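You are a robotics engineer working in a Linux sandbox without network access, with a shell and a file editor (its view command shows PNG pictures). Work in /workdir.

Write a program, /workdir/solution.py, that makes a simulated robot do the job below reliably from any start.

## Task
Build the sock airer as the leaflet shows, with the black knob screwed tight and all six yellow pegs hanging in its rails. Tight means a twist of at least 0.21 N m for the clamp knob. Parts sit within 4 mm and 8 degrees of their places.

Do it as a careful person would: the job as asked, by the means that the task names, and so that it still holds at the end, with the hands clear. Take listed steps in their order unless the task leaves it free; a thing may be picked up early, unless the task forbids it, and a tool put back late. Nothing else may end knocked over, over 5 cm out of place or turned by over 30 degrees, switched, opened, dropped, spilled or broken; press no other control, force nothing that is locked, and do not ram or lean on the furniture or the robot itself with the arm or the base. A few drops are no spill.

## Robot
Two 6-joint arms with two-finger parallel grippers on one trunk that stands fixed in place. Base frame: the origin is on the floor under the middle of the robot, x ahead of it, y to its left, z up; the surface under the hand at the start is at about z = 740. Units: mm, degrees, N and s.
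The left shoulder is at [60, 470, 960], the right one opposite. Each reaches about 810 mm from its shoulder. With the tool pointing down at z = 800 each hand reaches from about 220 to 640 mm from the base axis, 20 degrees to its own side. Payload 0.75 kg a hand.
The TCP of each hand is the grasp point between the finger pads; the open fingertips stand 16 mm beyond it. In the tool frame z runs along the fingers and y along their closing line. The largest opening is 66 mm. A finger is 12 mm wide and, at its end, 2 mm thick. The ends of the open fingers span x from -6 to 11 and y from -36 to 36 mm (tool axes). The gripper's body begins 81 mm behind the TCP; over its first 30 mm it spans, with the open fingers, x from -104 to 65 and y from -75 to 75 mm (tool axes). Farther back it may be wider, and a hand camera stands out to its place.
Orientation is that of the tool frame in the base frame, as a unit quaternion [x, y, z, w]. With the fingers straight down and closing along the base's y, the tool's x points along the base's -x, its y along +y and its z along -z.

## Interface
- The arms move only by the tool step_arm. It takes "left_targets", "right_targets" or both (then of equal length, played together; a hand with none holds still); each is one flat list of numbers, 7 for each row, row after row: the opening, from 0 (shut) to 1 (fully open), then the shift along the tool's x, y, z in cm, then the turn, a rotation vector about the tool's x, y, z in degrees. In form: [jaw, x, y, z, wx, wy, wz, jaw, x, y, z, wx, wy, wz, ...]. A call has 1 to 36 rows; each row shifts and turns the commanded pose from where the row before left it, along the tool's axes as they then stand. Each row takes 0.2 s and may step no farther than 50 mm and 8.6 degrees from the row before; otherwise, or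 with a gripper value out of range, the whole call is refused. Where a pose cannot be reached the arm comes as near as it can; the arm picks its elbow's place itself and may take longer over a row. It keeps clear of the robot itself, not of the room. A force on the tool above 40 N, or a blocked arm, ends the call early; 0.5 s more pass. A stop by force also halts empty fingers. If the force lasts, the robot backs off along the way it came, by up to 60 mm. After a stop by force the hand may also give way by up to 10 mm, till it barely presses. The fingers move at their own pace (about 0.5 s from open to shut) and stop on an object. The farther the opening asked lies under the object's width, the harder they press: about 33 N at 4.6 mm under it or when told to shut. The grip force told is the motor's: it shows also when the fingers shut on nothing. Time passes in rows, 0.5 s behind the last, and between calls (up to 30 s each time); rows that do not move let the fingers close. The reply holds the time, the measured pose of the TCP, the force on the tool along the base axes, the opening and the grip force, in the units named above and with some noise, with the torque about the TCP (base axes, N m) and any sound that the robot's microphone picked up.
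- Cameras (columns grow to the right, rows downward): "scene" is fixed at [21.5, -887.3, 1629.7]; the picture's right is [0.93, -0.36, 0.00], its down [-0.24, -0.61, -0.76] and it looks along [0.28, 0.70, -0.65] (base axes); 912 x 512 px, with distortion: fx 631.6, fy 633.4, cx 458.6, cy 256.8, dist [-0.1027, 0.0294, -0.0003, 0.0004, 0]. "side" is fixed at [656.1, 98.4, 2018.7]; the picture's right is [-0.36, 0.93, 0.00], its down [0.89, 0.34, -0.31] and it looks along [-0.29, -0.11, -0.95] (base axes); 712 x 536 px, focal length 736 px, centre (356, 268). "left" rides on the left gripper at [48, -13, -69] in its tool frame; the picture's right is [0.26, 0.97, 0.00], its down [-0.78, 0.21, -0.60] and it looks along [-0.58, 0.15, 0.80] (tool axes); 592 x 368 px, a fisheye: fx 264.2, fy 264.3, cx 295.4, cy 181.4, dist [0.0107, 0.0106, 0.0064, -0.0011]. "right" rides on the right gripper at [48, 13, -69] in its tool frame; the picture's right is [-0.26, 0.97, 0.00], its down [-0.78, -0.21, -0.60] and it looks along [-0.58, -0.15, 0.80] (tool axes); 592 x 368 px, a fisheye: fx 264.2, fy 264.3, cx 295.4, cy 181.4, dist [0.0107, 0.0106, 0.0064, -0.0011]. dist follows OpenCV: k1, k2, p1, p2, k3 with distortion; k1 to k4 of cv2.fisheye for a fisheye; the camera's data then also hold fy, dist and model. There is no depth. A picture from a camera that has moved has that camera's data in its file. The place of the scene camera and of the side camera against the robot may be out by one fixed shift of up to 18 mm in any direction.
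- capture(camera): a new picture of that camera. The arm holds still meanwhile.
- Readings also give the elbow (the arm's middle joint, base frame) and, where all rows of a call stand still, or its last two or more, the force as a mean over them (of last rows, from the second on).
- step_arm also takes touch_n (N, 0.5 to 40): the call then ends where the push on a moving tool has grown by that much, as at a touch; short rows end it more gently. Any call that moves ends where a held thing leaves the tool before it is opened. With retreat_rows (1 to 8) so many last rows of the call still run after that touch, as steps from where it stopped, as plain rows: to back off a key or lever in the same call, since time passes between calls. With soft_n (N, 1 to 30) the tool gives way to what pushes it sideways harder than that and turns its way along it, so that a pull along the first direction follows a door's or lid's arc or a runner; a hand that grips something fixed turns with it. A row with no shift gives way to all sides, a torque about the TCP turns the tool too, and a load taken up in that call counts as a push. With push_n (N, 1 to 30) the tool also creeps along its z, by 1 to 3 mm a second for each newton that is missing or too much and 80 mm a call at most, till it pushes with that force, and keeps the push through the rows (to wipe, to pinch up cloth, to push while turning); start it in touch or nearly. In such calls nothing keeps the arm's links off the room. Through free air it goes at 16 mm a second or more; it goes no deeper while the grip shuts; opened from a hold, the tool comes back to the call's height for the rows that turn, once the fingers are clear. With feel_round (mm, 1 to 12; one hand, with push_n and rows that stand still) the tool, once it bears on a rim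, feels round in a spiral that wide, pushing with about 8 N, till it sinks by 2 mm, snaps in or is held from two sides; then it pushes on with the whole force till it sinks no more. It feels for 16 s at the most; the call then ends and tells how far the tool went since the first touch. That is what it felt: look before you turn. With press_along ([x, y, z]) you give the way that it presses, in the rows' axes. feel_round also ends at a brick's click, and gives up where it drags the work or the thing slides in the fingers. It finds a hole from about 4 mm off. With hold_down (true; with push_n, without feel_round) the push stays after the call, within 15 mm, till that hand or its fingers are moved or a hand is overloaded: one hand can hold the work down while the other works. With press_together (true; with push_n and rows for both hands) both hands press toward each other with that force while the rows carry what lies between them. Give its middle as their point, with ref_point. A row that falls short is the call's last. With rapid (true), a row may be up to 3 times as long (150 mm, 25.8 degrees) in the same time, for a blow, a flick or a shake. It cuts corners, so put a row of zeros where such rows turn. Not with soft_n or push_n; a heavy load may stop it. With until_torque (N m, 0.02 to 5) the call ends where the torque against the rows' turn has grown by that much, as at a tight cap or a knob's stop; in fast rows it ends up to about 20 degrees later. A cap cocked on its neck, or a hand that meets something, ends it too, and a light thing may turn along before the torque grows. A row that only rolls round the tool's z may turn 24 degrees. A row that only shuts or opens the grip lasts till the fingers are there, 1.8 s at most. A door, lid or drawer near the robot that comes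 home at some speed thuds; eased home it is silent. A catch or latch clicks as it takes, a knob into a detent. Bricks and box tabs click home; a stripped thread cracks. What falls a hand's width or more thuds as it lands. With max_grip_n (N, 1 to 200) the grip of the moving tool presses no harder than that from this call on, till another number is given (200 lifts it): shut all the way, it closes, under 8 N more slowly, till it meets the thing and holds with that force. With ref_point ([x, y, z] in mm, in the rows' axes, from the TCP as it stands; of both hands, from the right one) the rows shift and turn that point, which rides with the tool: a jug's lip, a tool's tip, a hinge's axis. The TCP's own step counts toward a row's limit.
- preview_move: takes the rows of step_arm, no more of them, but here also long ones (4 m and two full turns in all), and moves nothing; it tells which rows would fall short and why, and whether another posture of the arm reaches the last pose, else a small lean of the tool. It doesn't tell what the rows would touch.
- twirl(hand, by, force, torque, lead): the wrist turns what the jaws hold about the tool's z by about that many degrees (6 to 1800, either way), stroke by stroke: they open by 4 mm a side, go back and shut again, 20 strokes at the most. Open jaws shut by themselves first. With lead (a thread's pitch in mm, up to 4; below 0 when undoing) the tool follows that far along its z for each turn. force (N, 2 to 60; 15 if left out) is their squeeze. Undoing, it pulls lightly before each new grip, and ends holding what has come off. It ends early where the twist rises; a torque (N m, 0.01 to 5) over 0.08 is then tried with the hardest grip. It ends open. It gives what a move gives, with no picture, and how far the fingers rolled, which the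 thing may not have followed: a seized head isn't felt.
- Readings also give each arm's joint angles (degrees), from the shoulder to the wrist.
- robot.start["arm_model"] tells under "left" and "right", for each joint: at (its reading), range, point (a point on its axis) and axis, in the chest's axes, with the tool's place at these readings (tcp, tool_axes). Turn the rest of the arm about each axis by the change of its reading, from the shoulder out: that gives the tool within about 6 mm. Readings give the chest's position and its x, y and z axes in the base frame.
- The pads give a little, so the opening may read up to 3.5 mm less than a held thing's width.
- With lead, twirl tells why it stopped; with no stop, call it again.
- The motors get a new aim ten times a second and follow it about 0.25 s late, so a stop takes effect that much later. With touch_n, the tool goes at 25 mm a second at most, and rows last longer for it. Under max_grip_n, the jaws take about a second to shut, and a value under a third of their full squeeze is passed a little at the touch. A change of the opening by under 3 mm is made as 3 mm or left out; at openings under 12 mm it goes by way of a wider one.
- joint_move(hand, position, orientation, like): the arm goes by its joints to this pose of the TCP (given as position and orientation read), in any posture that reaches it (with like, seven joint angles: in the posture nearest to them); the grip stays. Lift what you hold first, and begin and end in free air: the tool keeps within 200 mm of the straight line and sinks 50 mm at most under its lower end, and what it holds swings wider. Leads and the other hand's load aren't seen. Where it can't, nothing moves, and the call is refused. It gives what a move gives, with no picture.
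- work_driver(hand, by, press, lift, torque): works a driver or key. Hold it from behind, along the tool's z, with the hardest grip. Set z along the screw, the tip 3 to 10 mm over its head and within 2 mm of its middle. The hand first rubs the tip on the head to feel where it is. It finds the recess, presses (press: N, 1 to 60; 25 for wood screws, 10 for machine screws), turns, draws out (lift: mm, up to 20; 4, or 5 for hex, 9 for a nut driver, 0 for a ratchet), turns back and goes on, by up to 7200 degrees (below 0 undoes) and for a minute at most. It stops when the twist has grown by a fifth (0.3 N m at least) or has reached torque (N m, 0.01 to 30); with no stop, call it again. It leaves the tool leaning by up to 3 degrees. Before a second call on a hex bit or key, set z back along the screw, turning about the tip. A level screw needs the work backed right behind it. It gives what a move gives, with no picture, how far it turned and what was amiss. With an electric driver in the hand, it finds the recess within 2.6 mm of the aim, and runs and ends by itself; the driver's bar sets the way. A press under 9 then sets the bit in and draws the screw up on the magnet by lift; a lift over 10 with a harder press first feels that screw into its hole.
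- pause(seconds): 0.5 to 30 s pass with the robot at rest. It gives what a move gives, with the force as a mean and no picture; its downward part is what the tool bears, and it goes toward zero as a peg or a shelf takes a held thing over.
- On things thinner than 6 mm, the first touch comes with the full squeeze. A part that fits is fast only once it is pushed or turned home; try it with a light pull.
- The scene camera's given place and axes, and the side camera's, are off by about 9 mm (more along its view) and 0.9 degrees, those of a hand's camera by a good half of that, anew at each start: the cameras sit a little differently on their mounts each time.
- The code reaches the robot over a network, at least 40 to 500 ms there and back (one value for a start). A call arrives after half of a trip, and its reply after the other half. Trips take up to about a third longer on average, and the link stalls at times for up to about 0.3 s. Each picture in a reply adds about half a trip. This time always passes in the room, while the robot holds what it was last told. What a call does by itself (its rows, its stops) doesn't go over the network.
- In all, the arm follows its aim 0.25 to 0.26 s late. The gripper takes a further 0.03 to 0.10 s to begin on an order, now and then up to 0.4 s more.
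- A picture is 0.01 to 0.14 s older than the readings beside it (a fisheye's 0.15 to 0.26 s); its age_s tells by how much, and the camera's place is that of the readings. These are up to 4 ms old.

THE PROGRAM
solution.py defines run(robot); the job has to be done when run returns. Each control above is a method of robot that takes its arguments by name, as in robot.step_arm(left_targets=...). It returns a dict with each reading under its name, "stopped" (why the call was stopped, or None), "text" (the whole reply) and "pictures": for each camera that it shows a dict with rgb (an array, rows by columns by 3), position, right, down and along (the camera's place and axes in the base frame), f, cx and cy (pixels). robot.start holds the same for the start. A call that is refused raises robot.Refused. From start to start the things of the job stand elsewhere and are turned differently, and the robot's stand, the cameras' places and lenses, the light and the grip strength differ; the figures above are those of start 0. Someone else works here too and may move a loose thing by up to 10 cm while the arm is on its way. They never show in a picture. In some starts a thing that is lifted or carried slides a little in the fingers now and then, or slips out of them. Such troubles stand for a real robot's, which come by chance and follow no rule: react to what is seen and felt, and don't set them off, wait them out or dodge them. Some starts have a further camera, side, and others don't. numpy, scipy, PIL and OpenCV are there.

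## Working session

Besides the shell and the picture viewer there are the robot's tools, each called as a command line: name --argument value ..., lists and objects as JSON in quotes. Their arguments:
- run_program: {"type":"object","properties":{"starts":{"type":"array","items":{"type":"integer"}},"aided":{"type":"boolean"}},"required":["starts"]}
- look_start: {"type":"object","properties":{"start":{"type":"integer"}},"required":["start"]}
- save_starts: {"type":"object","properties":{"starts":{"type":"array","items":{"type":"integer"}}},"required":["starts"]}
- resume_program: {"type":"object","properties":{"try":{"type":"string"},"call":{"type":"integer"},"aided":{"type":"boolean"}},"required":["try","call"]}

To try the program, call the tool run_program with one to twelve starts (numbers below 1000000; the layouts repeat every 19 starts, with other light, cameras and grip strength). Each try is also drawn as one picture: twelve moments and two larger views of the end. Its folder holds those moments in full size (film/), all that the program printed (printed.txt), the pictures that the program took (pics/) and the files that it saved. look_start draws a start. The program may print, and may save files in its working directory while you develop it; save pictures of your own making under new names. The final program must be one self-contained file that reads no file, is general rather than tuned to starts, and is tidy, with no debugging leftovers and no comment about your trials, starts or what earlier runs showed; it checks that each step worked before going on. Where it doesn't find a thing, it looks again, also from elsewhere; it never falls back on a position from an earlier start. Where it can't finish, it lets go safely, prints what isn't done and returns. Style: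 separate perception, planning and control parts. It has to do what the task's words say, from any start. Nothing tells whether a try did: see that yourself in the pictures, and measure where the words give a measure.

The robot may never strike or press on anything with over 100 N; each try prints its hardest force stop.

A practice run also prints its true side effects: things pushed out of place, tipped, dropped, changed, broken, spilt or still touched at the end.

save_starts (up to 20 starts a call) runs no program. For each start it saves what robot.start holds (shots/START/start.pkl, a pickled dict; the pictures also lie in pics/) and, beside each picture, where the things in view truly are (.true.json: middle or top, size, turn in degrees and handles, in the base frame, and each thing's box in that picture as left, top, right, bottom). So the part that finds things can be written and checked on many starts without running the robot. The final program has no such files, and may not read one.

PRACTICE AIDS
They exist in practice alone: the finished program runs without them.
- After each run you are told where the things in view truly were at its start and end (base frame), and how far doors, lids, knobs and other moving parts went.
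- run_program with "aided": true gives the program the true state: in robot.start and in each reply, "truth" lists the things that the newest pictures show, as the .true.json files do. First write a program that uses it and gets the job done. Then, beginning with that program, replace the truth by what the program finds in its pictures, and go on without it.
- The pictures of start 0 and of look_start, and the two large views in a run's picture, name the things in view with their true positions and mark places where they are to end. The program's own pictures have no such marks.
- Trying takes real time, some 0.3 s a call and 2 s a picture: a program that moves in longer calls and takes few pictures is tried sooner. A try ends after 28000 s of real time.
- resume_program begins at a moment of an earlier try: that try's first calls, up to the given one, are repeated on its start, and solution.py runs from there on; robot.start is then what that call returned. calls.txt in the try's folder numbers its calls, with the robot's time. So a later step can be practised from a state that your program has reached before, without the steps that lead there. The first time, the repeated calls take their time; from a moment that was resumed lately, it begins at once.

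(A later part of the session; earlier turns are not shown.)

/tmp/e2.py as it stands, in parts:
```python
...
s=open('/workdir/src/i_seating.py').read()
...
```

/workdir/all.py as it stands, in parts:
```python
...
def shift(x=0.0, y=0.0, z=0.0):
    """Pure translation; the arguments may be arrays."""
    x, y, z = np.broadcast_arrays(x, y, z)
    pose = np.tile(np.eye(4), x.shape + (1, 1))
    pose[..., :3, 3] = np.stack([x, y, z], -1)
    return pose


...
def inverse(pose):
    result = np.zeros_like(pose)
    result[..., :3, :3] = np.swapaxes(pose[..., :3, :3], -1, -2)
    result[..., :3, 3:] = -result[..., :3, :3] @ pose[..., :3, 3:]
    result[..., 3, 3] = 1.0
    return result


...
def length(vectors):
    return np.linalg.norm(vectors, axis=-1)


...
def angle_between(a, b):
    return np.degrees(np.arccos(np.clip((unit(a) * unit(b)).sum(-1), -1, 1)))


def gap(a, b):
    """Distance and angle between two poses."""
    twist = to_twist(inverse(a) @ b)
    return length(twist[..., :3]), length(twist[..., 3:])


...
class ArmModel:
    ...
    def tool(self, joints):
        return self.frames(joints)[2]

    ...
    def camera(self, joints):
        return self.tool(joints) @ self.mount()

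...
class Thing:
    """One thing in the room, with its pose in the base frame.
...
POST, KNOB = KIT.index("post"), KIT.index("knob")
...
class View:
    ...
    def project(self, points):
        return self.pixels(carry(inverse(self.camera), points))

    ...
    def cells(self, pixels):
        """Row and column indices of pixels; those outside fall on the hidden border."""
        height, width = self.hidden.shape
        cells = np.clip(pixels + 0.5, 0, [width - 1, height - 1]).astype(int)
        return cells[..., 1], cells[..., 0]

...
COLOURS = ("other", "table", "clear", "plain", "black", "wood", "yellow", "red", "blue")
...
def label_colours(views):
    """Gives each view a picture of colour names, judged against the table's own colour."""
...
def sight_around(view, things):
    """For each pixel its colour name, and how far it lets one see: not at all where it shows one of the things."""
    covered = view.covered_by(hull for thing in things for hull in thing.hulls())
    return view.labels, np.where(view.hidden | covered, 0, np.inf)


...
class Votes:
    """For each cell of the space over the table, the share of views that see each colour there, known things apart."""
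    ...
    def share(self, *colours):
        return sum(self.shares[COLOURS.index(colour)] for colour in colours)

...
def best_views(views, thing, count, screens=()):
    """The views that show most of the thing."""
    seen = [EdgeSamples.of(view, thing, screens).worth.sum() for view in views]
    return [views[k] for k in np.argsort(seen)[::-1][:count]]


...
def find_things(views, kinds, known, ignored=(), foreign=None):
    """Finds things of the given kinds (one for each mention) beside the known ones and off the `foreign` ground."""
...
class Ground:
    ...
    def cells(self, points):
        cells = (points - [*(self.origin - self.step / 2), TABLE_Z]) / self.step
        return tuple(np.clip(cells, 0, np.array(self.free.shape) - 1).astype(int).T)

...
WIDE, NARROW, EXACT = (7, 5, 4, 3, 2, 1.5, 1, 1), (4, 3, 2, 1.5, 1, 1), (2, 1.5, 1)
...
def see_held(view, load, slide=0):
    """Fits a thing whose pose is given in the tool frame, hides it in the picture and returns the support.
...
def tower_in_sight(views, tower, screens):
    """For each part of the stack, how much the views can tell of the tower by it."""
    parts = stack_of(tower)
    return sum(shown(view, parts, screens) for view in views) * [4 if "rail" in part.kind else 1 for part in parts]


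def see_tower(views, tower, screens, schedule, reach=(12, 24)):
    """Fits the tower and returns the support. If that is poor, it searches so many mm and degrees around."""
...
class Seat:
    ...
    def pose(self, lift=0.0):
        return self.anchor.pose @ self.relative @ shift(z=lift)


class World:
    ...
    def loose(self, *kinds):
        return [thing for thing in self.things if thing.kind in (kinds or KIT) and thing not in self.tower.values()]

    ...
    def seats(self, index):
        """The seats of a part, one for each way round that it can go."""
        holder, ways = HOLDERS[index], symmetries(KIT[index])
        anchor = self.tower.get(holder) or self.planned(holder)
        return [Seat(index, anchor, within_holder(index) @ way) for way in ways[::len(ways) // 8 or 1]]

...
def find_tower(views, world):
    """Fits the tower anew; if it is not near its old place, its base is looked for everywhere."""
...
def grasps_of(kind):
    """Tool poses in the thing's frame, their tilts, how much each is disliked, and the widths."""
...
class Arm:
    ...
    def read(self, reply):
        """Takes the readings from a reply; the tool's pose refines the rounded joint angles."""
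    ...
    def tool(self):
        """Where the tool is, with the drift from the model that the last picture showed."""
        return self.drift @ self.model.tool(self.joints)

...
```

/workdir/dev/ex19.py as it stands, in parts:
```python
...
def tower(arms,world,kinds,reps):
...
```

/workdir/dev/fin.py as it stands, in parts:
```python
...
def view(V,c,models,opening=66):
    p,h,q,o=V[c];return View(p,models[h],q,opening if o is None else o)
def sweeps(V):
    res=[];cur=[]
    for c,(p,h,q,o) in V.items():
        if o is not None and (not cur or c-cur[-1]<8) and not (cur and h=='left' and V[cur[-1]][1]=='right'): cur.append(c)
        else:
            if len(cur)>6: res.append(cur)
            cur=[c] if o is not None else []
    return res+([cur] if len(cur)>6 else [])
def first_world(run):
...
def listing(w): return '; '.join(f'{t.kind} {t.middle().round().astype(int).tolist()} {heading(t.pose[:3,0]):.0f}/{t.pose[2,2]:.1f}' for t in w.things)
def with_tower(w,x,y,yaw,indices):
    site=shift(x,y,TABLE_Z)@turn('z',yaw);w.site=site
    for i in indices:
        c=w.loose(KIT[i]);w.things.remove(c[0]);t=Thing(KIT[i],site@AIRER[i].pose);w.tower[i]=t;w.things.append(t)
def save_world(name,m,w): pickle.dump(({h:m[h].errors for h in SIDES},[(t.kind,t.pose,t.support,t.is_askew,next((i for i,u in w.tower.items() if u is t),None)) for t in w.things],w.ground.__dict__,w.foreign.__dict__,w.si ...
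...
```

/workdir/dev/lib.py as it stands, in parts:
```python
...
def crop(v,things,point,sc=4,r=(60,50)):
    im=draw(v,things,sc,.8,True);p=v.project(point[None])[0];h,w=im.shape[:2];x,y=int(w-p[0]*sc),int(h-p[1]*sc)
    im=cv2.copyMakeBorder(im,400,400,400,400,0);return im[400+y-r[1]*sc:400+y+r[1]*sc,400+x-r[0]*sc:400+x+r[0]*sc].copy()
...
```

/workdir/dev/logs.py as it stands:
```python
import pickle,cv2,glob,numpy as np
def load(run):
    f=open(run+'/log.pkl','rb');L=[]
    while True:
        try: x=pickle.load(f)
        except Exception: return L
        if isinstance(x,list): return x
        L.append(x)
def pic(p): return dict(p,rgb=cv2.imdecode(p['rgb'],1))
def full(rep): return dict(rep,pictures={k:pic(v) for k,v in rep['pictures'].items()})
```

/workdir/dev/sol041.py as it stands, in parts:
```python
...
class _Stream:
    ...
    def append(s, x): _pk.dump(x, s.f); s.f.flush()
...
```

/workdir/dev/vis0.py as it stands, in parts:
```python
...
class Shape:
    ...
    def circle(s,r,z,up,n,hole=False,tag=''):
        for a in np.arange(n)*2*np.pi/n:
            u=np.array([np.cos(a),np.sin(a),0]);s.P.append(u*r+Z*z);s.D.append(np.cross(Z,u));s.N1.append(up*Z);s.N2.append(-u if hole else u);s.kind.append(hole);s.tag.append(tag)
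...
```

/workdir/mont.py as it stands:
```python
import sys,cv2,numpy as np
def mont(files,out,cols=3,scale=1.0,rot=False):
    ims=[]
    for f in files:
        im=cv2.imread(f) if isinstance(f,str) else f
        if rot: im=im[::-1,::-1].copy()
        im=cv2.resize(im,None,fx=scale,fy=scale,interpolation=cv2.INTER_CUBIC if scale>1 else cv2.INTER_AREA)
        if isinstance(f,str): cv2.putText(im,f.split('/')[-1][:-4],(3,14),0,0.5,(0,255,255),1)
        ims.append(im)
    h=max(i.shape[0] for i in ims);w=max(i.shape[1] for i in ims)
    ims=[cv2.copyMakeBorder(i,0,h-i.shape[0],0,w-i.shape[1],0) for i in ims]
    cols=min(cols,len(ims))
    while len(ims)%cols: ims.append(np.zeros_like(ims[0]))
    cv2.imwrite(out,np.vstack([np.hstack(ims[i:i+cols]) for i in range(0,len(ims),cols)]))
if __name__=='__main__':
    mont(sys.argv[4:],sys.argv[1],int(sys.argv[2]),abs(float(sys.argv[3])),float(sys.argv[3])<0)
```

View /workdir/view/top.png

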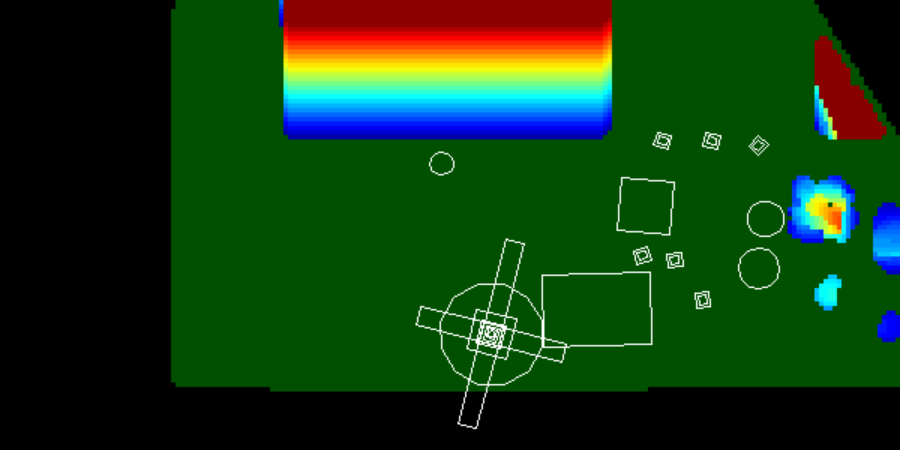

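```bash
cd /workdir/dev && export OMP_NUM_THREADS=1 && cat > t75.py <<'EOF'
from fin import *
V,m,w=first_world('042_start108');with_tower(w,322,36,-118,range(6))
knob=w.loose('knob')[0];w.things.remove(knob)
views=[view(V,c,m) for c in sweeps(V)[1]];label_colours(views);find_tower(views,w);print(listing(w)[-260:]);w.things.append(knob);save_world('108',m,w);w.things.remove(knob)
T=m['right'].tool(V[249][2]);print('tool',T[:3,3],'tilt',angle_between(T[:3,2],-Z),V[249][2])
ims=[];load=None
for c in (247,249,262,264,266,281,283,296,298,313,315,317,331,333,335,337):
    v=view(V,c,m,29.5)
    if load is None:
        G=grasps_of('knob');k=min(range(len(G[0])),key=lambda k:gap(v.tool@inverse(G[0][k]),shift(*v.tool[:3,3])@shift(z=-20))[1]);load=Thing('knob',inverse(G[0][k]));print('grasp tilt',G[1][k])
    sh=see_held(v,load);ins=tower_in_sight([v],w.tower,w.things);sup=see_tower([v],w.tower,w.things,WIDE if c in(247,262,281,296,313,331,333,335,337) else NARROW)
    d=v.tool@inverse(m['right'].tool(v.joints));mouth=w.seats(KNOB)[0].pose(12);kp=v.tool@load.pose
    print(c,'held %.2f'%sh,load.pose[:3,3],'sight',ins.round(),'sup %.2f'%sup,'drift',(v.tool-m['right'].tool(v.joints))[:3,3],'foot-mouth',kp[:3,3]-mouth[:3,3],'axis',kp[:2,2]*57,'mouth',mouth[:3,3])
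    if c in(247,249,262,283,296,315,331,333,335): ims.append(crop(v,list(w.tower.values())+[Thing('knob',kp)],kp[:3,3],2,(110,85)))
mont(ims,'/workdir/view/k108.png',3)
EOF
python t75.py
```

```text
2] -121/1.0; cover [403, -420, 793] -0/1.0; peg [275, -182, 772] -68/1.0; base [322, 37, 766] -118/1.0; post [322, 37, 857] -119/1.0; hub [322, 37, 912] -118/1.0; white rail [322, 37, 927] -118/1.0; red rail [322, 37, 927] -30/1.0; disc [323, 37, 941] -119/1.0
tool [319.49  31.03 985.52] tilt 29.549805290700096 [  66.1    23.87   76.2   -11.12   50.51 -137.91]
grasp tilt 22.5
247 held 0.53 [-2.61  0.47 19.34] sight [ 22.   0.   4. 304. 276.  21.] sup 0.74 drift [-0.07 -1.42 -0.78] foot-mouth [-4.62 -0.47 21.66] axis [7.84 4.19] mouth [321.88  36.65 958.  ]
249 held 0.62 [-2.46  0.43 20.02] sight [ 21.   0.   2. 428. 292.  15.] sup 0.66 drift [-0.19 -1.07 -1.36] foot-mouth [ 3.13 -2.01  7.5 ] axis [ 6.03 -5.96] mouth [321.38  37.62 958.  ]
262 held 0.60 [-2.48  0.36 20.43] sight [ 21.   0.   4. 412. 300.  15.] sup 0.68 drift [-0.28 -0.89 -1.3 ] foot-mouth [-3.09  3.29  7.27] axis [ 6.07 -5.29] mouth [322.5   36.48 957.99]
264 held 0.61 [-2.42  0.38 20.55] sight [ 22.   0.   2. 444. 284.  14.] sup 0.74 drift [-0.11 -0.69 -1.04] foot-mouth [ 5.99 -4.67  6.67] axis [ 6.33 -5.82] mouth [321.17  38.2  958.  ]
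266 held 0.60 [-2.36  0.54 20.39] sight [ 24.   0.   2. 440. 284.  15.] sup 0.69 drift [ 0.15 -0.59 -1.13] foot-mouth [ 3.03 -3.11  6.98] axis [ 5.99 -4.94] mouth [321.03  38.23 958.  ]
281 held 0.66 [-2.05  0.32 20.67] sight [ 18.   0.   4. 424. 296.  17.] sup 0.66 drift [-0.33 -0.78 -2.27] foot-mouth [-1.95  4.37  7.59] axis [ 3.22 -6.13] mouth [321.84  36.41 957.98]
283 held 0.71 [-2.12  0.06 20.87] sight [ 14.   0.   3. 432. 276.  20.] sup 0.72 drift [-0.07 -0.24 -0.94] foot-mouth [-1.32  0.    6.87] axis [-10.73   1.18] mouth [322.22  37.59 958.  ]
296 held 0.60 [-1.72 -0.04 20.68] sight [ 10.   0.   3. 448. 268.  22.] sup 0.68 drift [-0.39 -0.15 -1.85] foot-mouth [-0.45 -1.71  5.46] axis [-10.4    1.88] mouth [323.8   37.11 957.99]
298 held 0.59 [-1.74 -0.01 20.67] sight [ 14.   0.   2. 428. 276.  18.] sup 0.67 drift [ 0.01 -0.15 -1.81] foot-mouth [-3.54  1.27  5.21] axis [-9.96  1.7 ] mouth [323.91  37.29 957.99]
313 held 0.58 [-1.24  0.02 20.57] sight [ 10.   0.   2. 436. 272.  17.] sup 0.71 drift [-0.46 -0.25 -1.97] foot-mouth [-0.29 -0.6   6.23] axis [-9.85  2.36] mouth [326.21  39.34 957.96]
315 held 0.56 [-5.07 -0.25 17.7 ] sight [  8.   0.   2. 328. 300.  18.] sup 0.72 drift [-0.51 -0.56 -1.49] foot-mouth [-3.35 -5.48  6.26] axis [ 6.41 -1.22] mouth [325.73  39.54 957.98]
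317 held 0.62 [-5.1  -0.31 18.09] sight [  9.   0.   2. 324. 304.  17.] sup 0.69 drift [-0.19 -0.48 -1.62] foot-mouth [-5.02 -4.84  6.6 ] axis [ 6.92 -1.13] mouth [326.45  39.51 957.97]
331 held 0.57 [-4.92 -0.33 18.35] sight [  7.   0.   2. 308. 192.  22.] sup 0.66 drift [ 0.8   0.21 -1.77] foot-mouth [-4.35 -1.68  0.43] axis [ 6.55 -2.44] mouth [327.77  43.8  957.96]
333 held 0.57 [-4.7  -0.2  18.35] sight [  7.   0.   2. 316. 308.  19.] sup 0.71 drift [ 0.73  0.84 -1.49] foot-mouth [2.61 2.81 3.06] axis [ 5.18 -3.73] mouth [323.93  42.03 958.  ]
335 held 0.62 [-4.3  -0.22 17.85] sight [  8.   0.   2. 420. 188.  15.] sup 0.71 drift [ 1.    0.61 -1.68] foot-mouth [1.76 3.34 3.53] axis [-1.06 -0.91] mouth [323.9   41.78 958.  ]
337 held 0.64 [-4.09 -0.13 17.91] sight [  7.   0.   2. 436. 188.  16.] sup 0.68 drift [ 0.51  0.75 -1.46] foot-mouth [1.26 3.11 3.56] axis [-0.97 -0.98] mouth [323.    39.5  957.99]
```

View /workdir/view/k108.png

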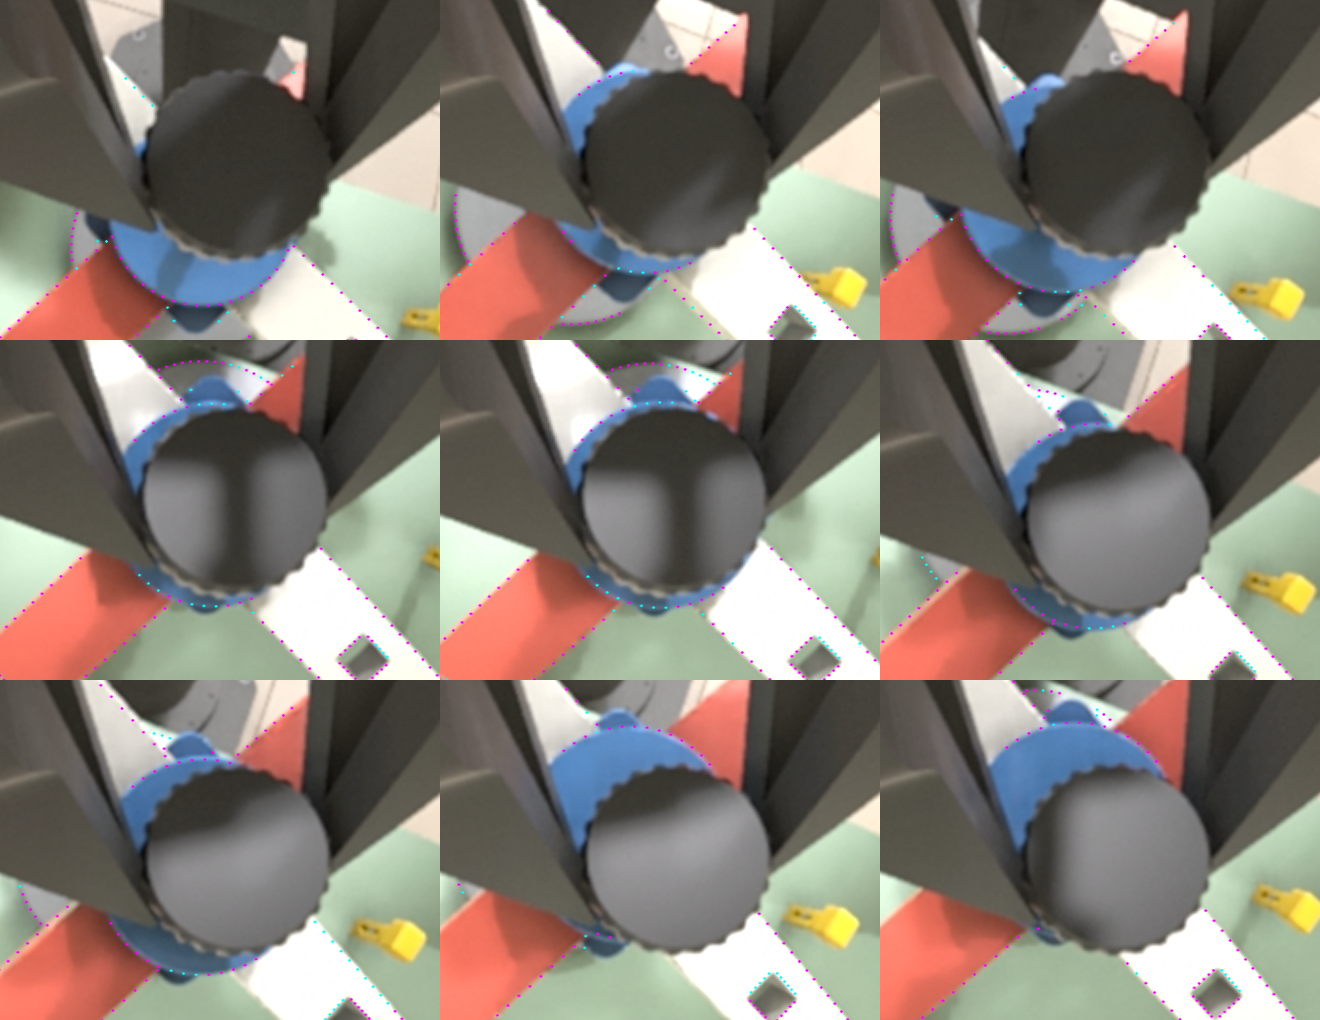

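```bash
cd /workdir/dev && export OMP_NUM_THREADS=1 && cat > t76.py <<'EOF'
from lib import *
for run in sorted(glob.glob('/workdir/runs/03[78]_*')+glob.glob('/workdir/runs/041_*')):
    tr=open(run+'/trace.txt').read().split('\n');res=[l.split() for l in tr if 'RESULT knob' in l]
    if not res: continue
    a=max(int(l.split()[0]) for l in tr if 'gripped knob' in l and int(l.split()[0])<int(res[0][0]));b=int(res[-1][0])
    out=[]
    for n,k,r in load(run):
        if n=='note' and k['tag']=='view' and a<=k['call']<=b and k['things'] and k['things'][-1][0]=='knob':
            P=inverse(k['tool'])@k['things'][-1][1];out.append(np.degrees(np.arctan2(P[0,2],-P[2,2])))
    sup=[l.split()[5] for l in tr if ' load knob' in l and a<=int(l.split()[0])<=b]
    print(run[14:],'tries',[r[7][0] for r in res],'tilt',np.round(out).astype(int).tolist()[:14],'sup',' '.join(s[1:] for s in sup[:8]))
EOF
python t76.py
```

```text
037_start29 tries ['T'] tilt [-10, -10, -12] sup .68 .67 .68
037_start30 tries ['T'] tilt [23, 23, 24, 37] sup .56 .56 .64 .59
037_start49 tries ['T'] tilt [23, 23, 23, 24] sup .57 .64 .58 .70
037_start50 tries ['T'] tilt [-10, -10, -10, -10] sup .68 .79 .76 .66
037_start53 tries ['T'] tilt [-10, -10, -10, -13] sup .63 .68 .68 .71
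037_start54 tries ['F'] tilt [-40, -40, -40] sup .78 .70 .73
037_start55 tries ['F', 'F', 'F', 'F', 'F', 'F', 'F', 'T'] tilt [53, 54, 54, 54, 54, 54, 54, 54, 54, 54, 54, 54, 54, 54] sup .61 .69 .67 .71 .70 .72 .72 .75
037_start56 tries ['T'] tilt [-9, -9, -10, -11] sup .60 .62 .59 .63
038_start51 tries ['T'] tilt [-17, -17, -17, -19] sup .71 .74 .72 .67
038_start54 tries ['F', 'F', 'T'] tilt [-31, -31, -31, -31, -31, -31, -31, -31, -31, -31, -31, -31, -33] sup .61 .67 .64 .67 .70 .68 .74 .73
038_start55 tries ['T'] tilt [-17, -17, -17, -19] sup .61 .74 .75 .64
038_start57 tries ['T'] tilt [-4, -3, -7] sup .57 .68 .66
038_start58 tries ['T'] tilt [-11, -11, -11, -10] sup .66 .66 .64 .71
038_start59 tries ['T'] tilt [-11, -11, -11, -13] sup .66 .74 .74 .76
038_start60 tries ['T'] tilt [-22, -22, -22, -25] sup .70 .69 .70 .67
038_start62 tries ['T'] tilt [-17, -17, -17, -19] sup .62 .68 .66 .56
038_start68 tries ['T'] tilt [23, 24, 20, 18] sup .52 .56 .55 .56
041_start80 tries ['T'] tilt [-9, -9, -9, -11] sup .61 .64 .65 .68
041_start82 tries ['T'] tilt [-17, -16, -16] sup .62 .67 .69
041_start83 tries ['T'] tilt [6, 5, 2] sup .65 .65 .63
041_start84 tries ['T'] tilt [-21, -20, -22] sup .61 .68 .68
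041_start85 tries ['T'] tilt [23, 24, 25, 25] sup .60 .77 .71 .61
041_start86 tries ['T'] tilt [-9, -10, -10, -13] sup .55 .63 .67 .58
041_start88 tries ['T'] tilt [-9, -8, -10] sup .66 .65 .69
041_start90 tries ['F', 'F', 'F', 'F', 'T'] tilt [34, 34, 34, 35, 35, 35, 35, 36, 36, 37, 37, 37, 37, 36] sup .56 .61 .59 .59 .52 .57 .60 .59
041_start94 tries ['T'] tilt [-10, -10, -10, -7] sup .65 .67 .69 .53
```

```bash
cd /workdir/dev && export OMP_NUM_THREADS=1 && cat > t77.py <<'EOF'
from fin import *
V,m,w=first_world('042_start106');views=[view(V,c,m) for c in sweeps(V)[0]];label_colours(views)
g=w.ground;cells=np.argwhere((g.heights>0)&(length(g.origin+6*np.moveaxis(np.indices(g.heights.shape),0,-1)-[290,-125])<30));P=np.append(g.origin+6*cells.mean(0),749);print(P,g.heights[tuple(cells.T)].max())
vt=Votes(views,6.0,280,w.things);i,j=np.round(cells.mean(0)).astype(int)
for k in (0,1,2,3): print('z',k,'seen\n',vt.share(*COLOURS)[i-2:i+3,j-2:j+3,k].round(1).tolist(),'\nbare',vt.share('table','clear')[i-2:i+3,j-2:j+3,k].round(1).tolist()) if k==1 else 0
ims=[]
for v in views:
    lab,r=sight_around(v,w.things);c=v.cells(v.project(P[None]))
    if r[c][0]>0:
        print(v.camera[:3,3].round(),COLOURS[lab[c][0]]);im=crop(v,[],P,4,(40,30));cv2.circle(im,(160,120),6,(0,0,255),1);ims.append(im)
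lib.TRACE=lambda *a,**k:print(*a)
known=[t for t in w.things if t.kind!='knob'];find_things(views,['knob'],known)
for Q in ([429,-489,751],[479,-258,751]):
    t=Thing('knob',shift(Q[0],Q[1],740));
    for v in best_views(views,t,3): ims.append(crop(v,[t],np.array(Q,float),4,(40,30)))
mont(ims,'/workdir/view/a.png',4)
EOF
python t77.py
```

```text
[ 297. -123.  749.] 90.0
z 1 seen
 [[0.0, 0.0, 0.0, 0.8999999761581421, 0.8999999761581421], [0.0, 0.8999999761581421, 0.8999999761581421, 0.8999999761581421, 0.8999999761581421], [0.800000011920929, 0.699999988079071, 0.699999988079071, 0.800000011920929, 0.699999988079071], [0.0, 0.0, 0.0, 0.0, 0.0], [0.0, 0.0, 0.0, 0.0, 0.0]] 
bare [[0.0, 0.0, 0.0, 0.8999999761581421, 0.8999999761581421], [0.0, 0.0, 0.0, 0.8999999761581421, 0.8999999761581421], [0.800000011920929, 0.0, 0.0, 0.800000011920929, 0.699999988079071], [0.0, 0.0, 0.0, 0.0, 0.0], [0.0, 0.0, 0.0, 0.0, 0.0]]
[ 203.  162. 1070.] black
[ 254. -454. 1089.] table
[ 368.  -15. 1071.] black
hole -1 []
hole 1 []
hole -1 []
hole 1 [-0.07 -0.09 -0.03]
hole -1 [-0.04 -0.03]
hole 1 []
hole -1 []
hole 1 [-0.02 -0.04 -0.04  0.01]
candidates knob [([617.0, 328.0], 1.32, 0.25), ([430.0, -485.0], 1.4, 0.32), ([610.0, -70.0], 1.27, 0.23), ([611.0, -68.0], 1.38, 0.31)]
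```

View /workdir/view/a.png

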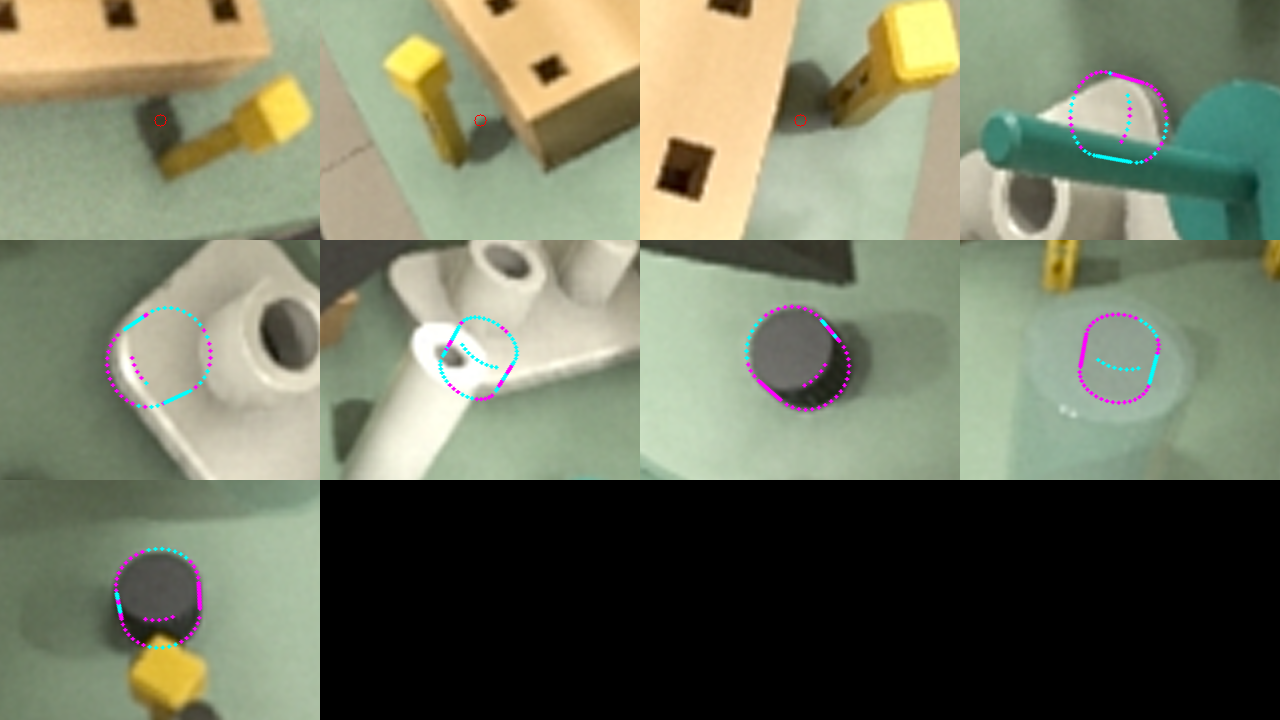

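```bash
cd /workdir; wc -l src/*.py
```

```text
   174 src/a_geometry.py
   308 src/b_models.py
   293 src/c_vision.py
   413 src/d_finding.py
   185 src/d_watching.py
   174 src/e_planning.py
   167 src/e_world.py
   306 src/f_grasps.py
   189 src/g_control.py
   204 src/h_skills.py
   248 src/i_seating.py
   289 src/j_job.py
  2950 total
```

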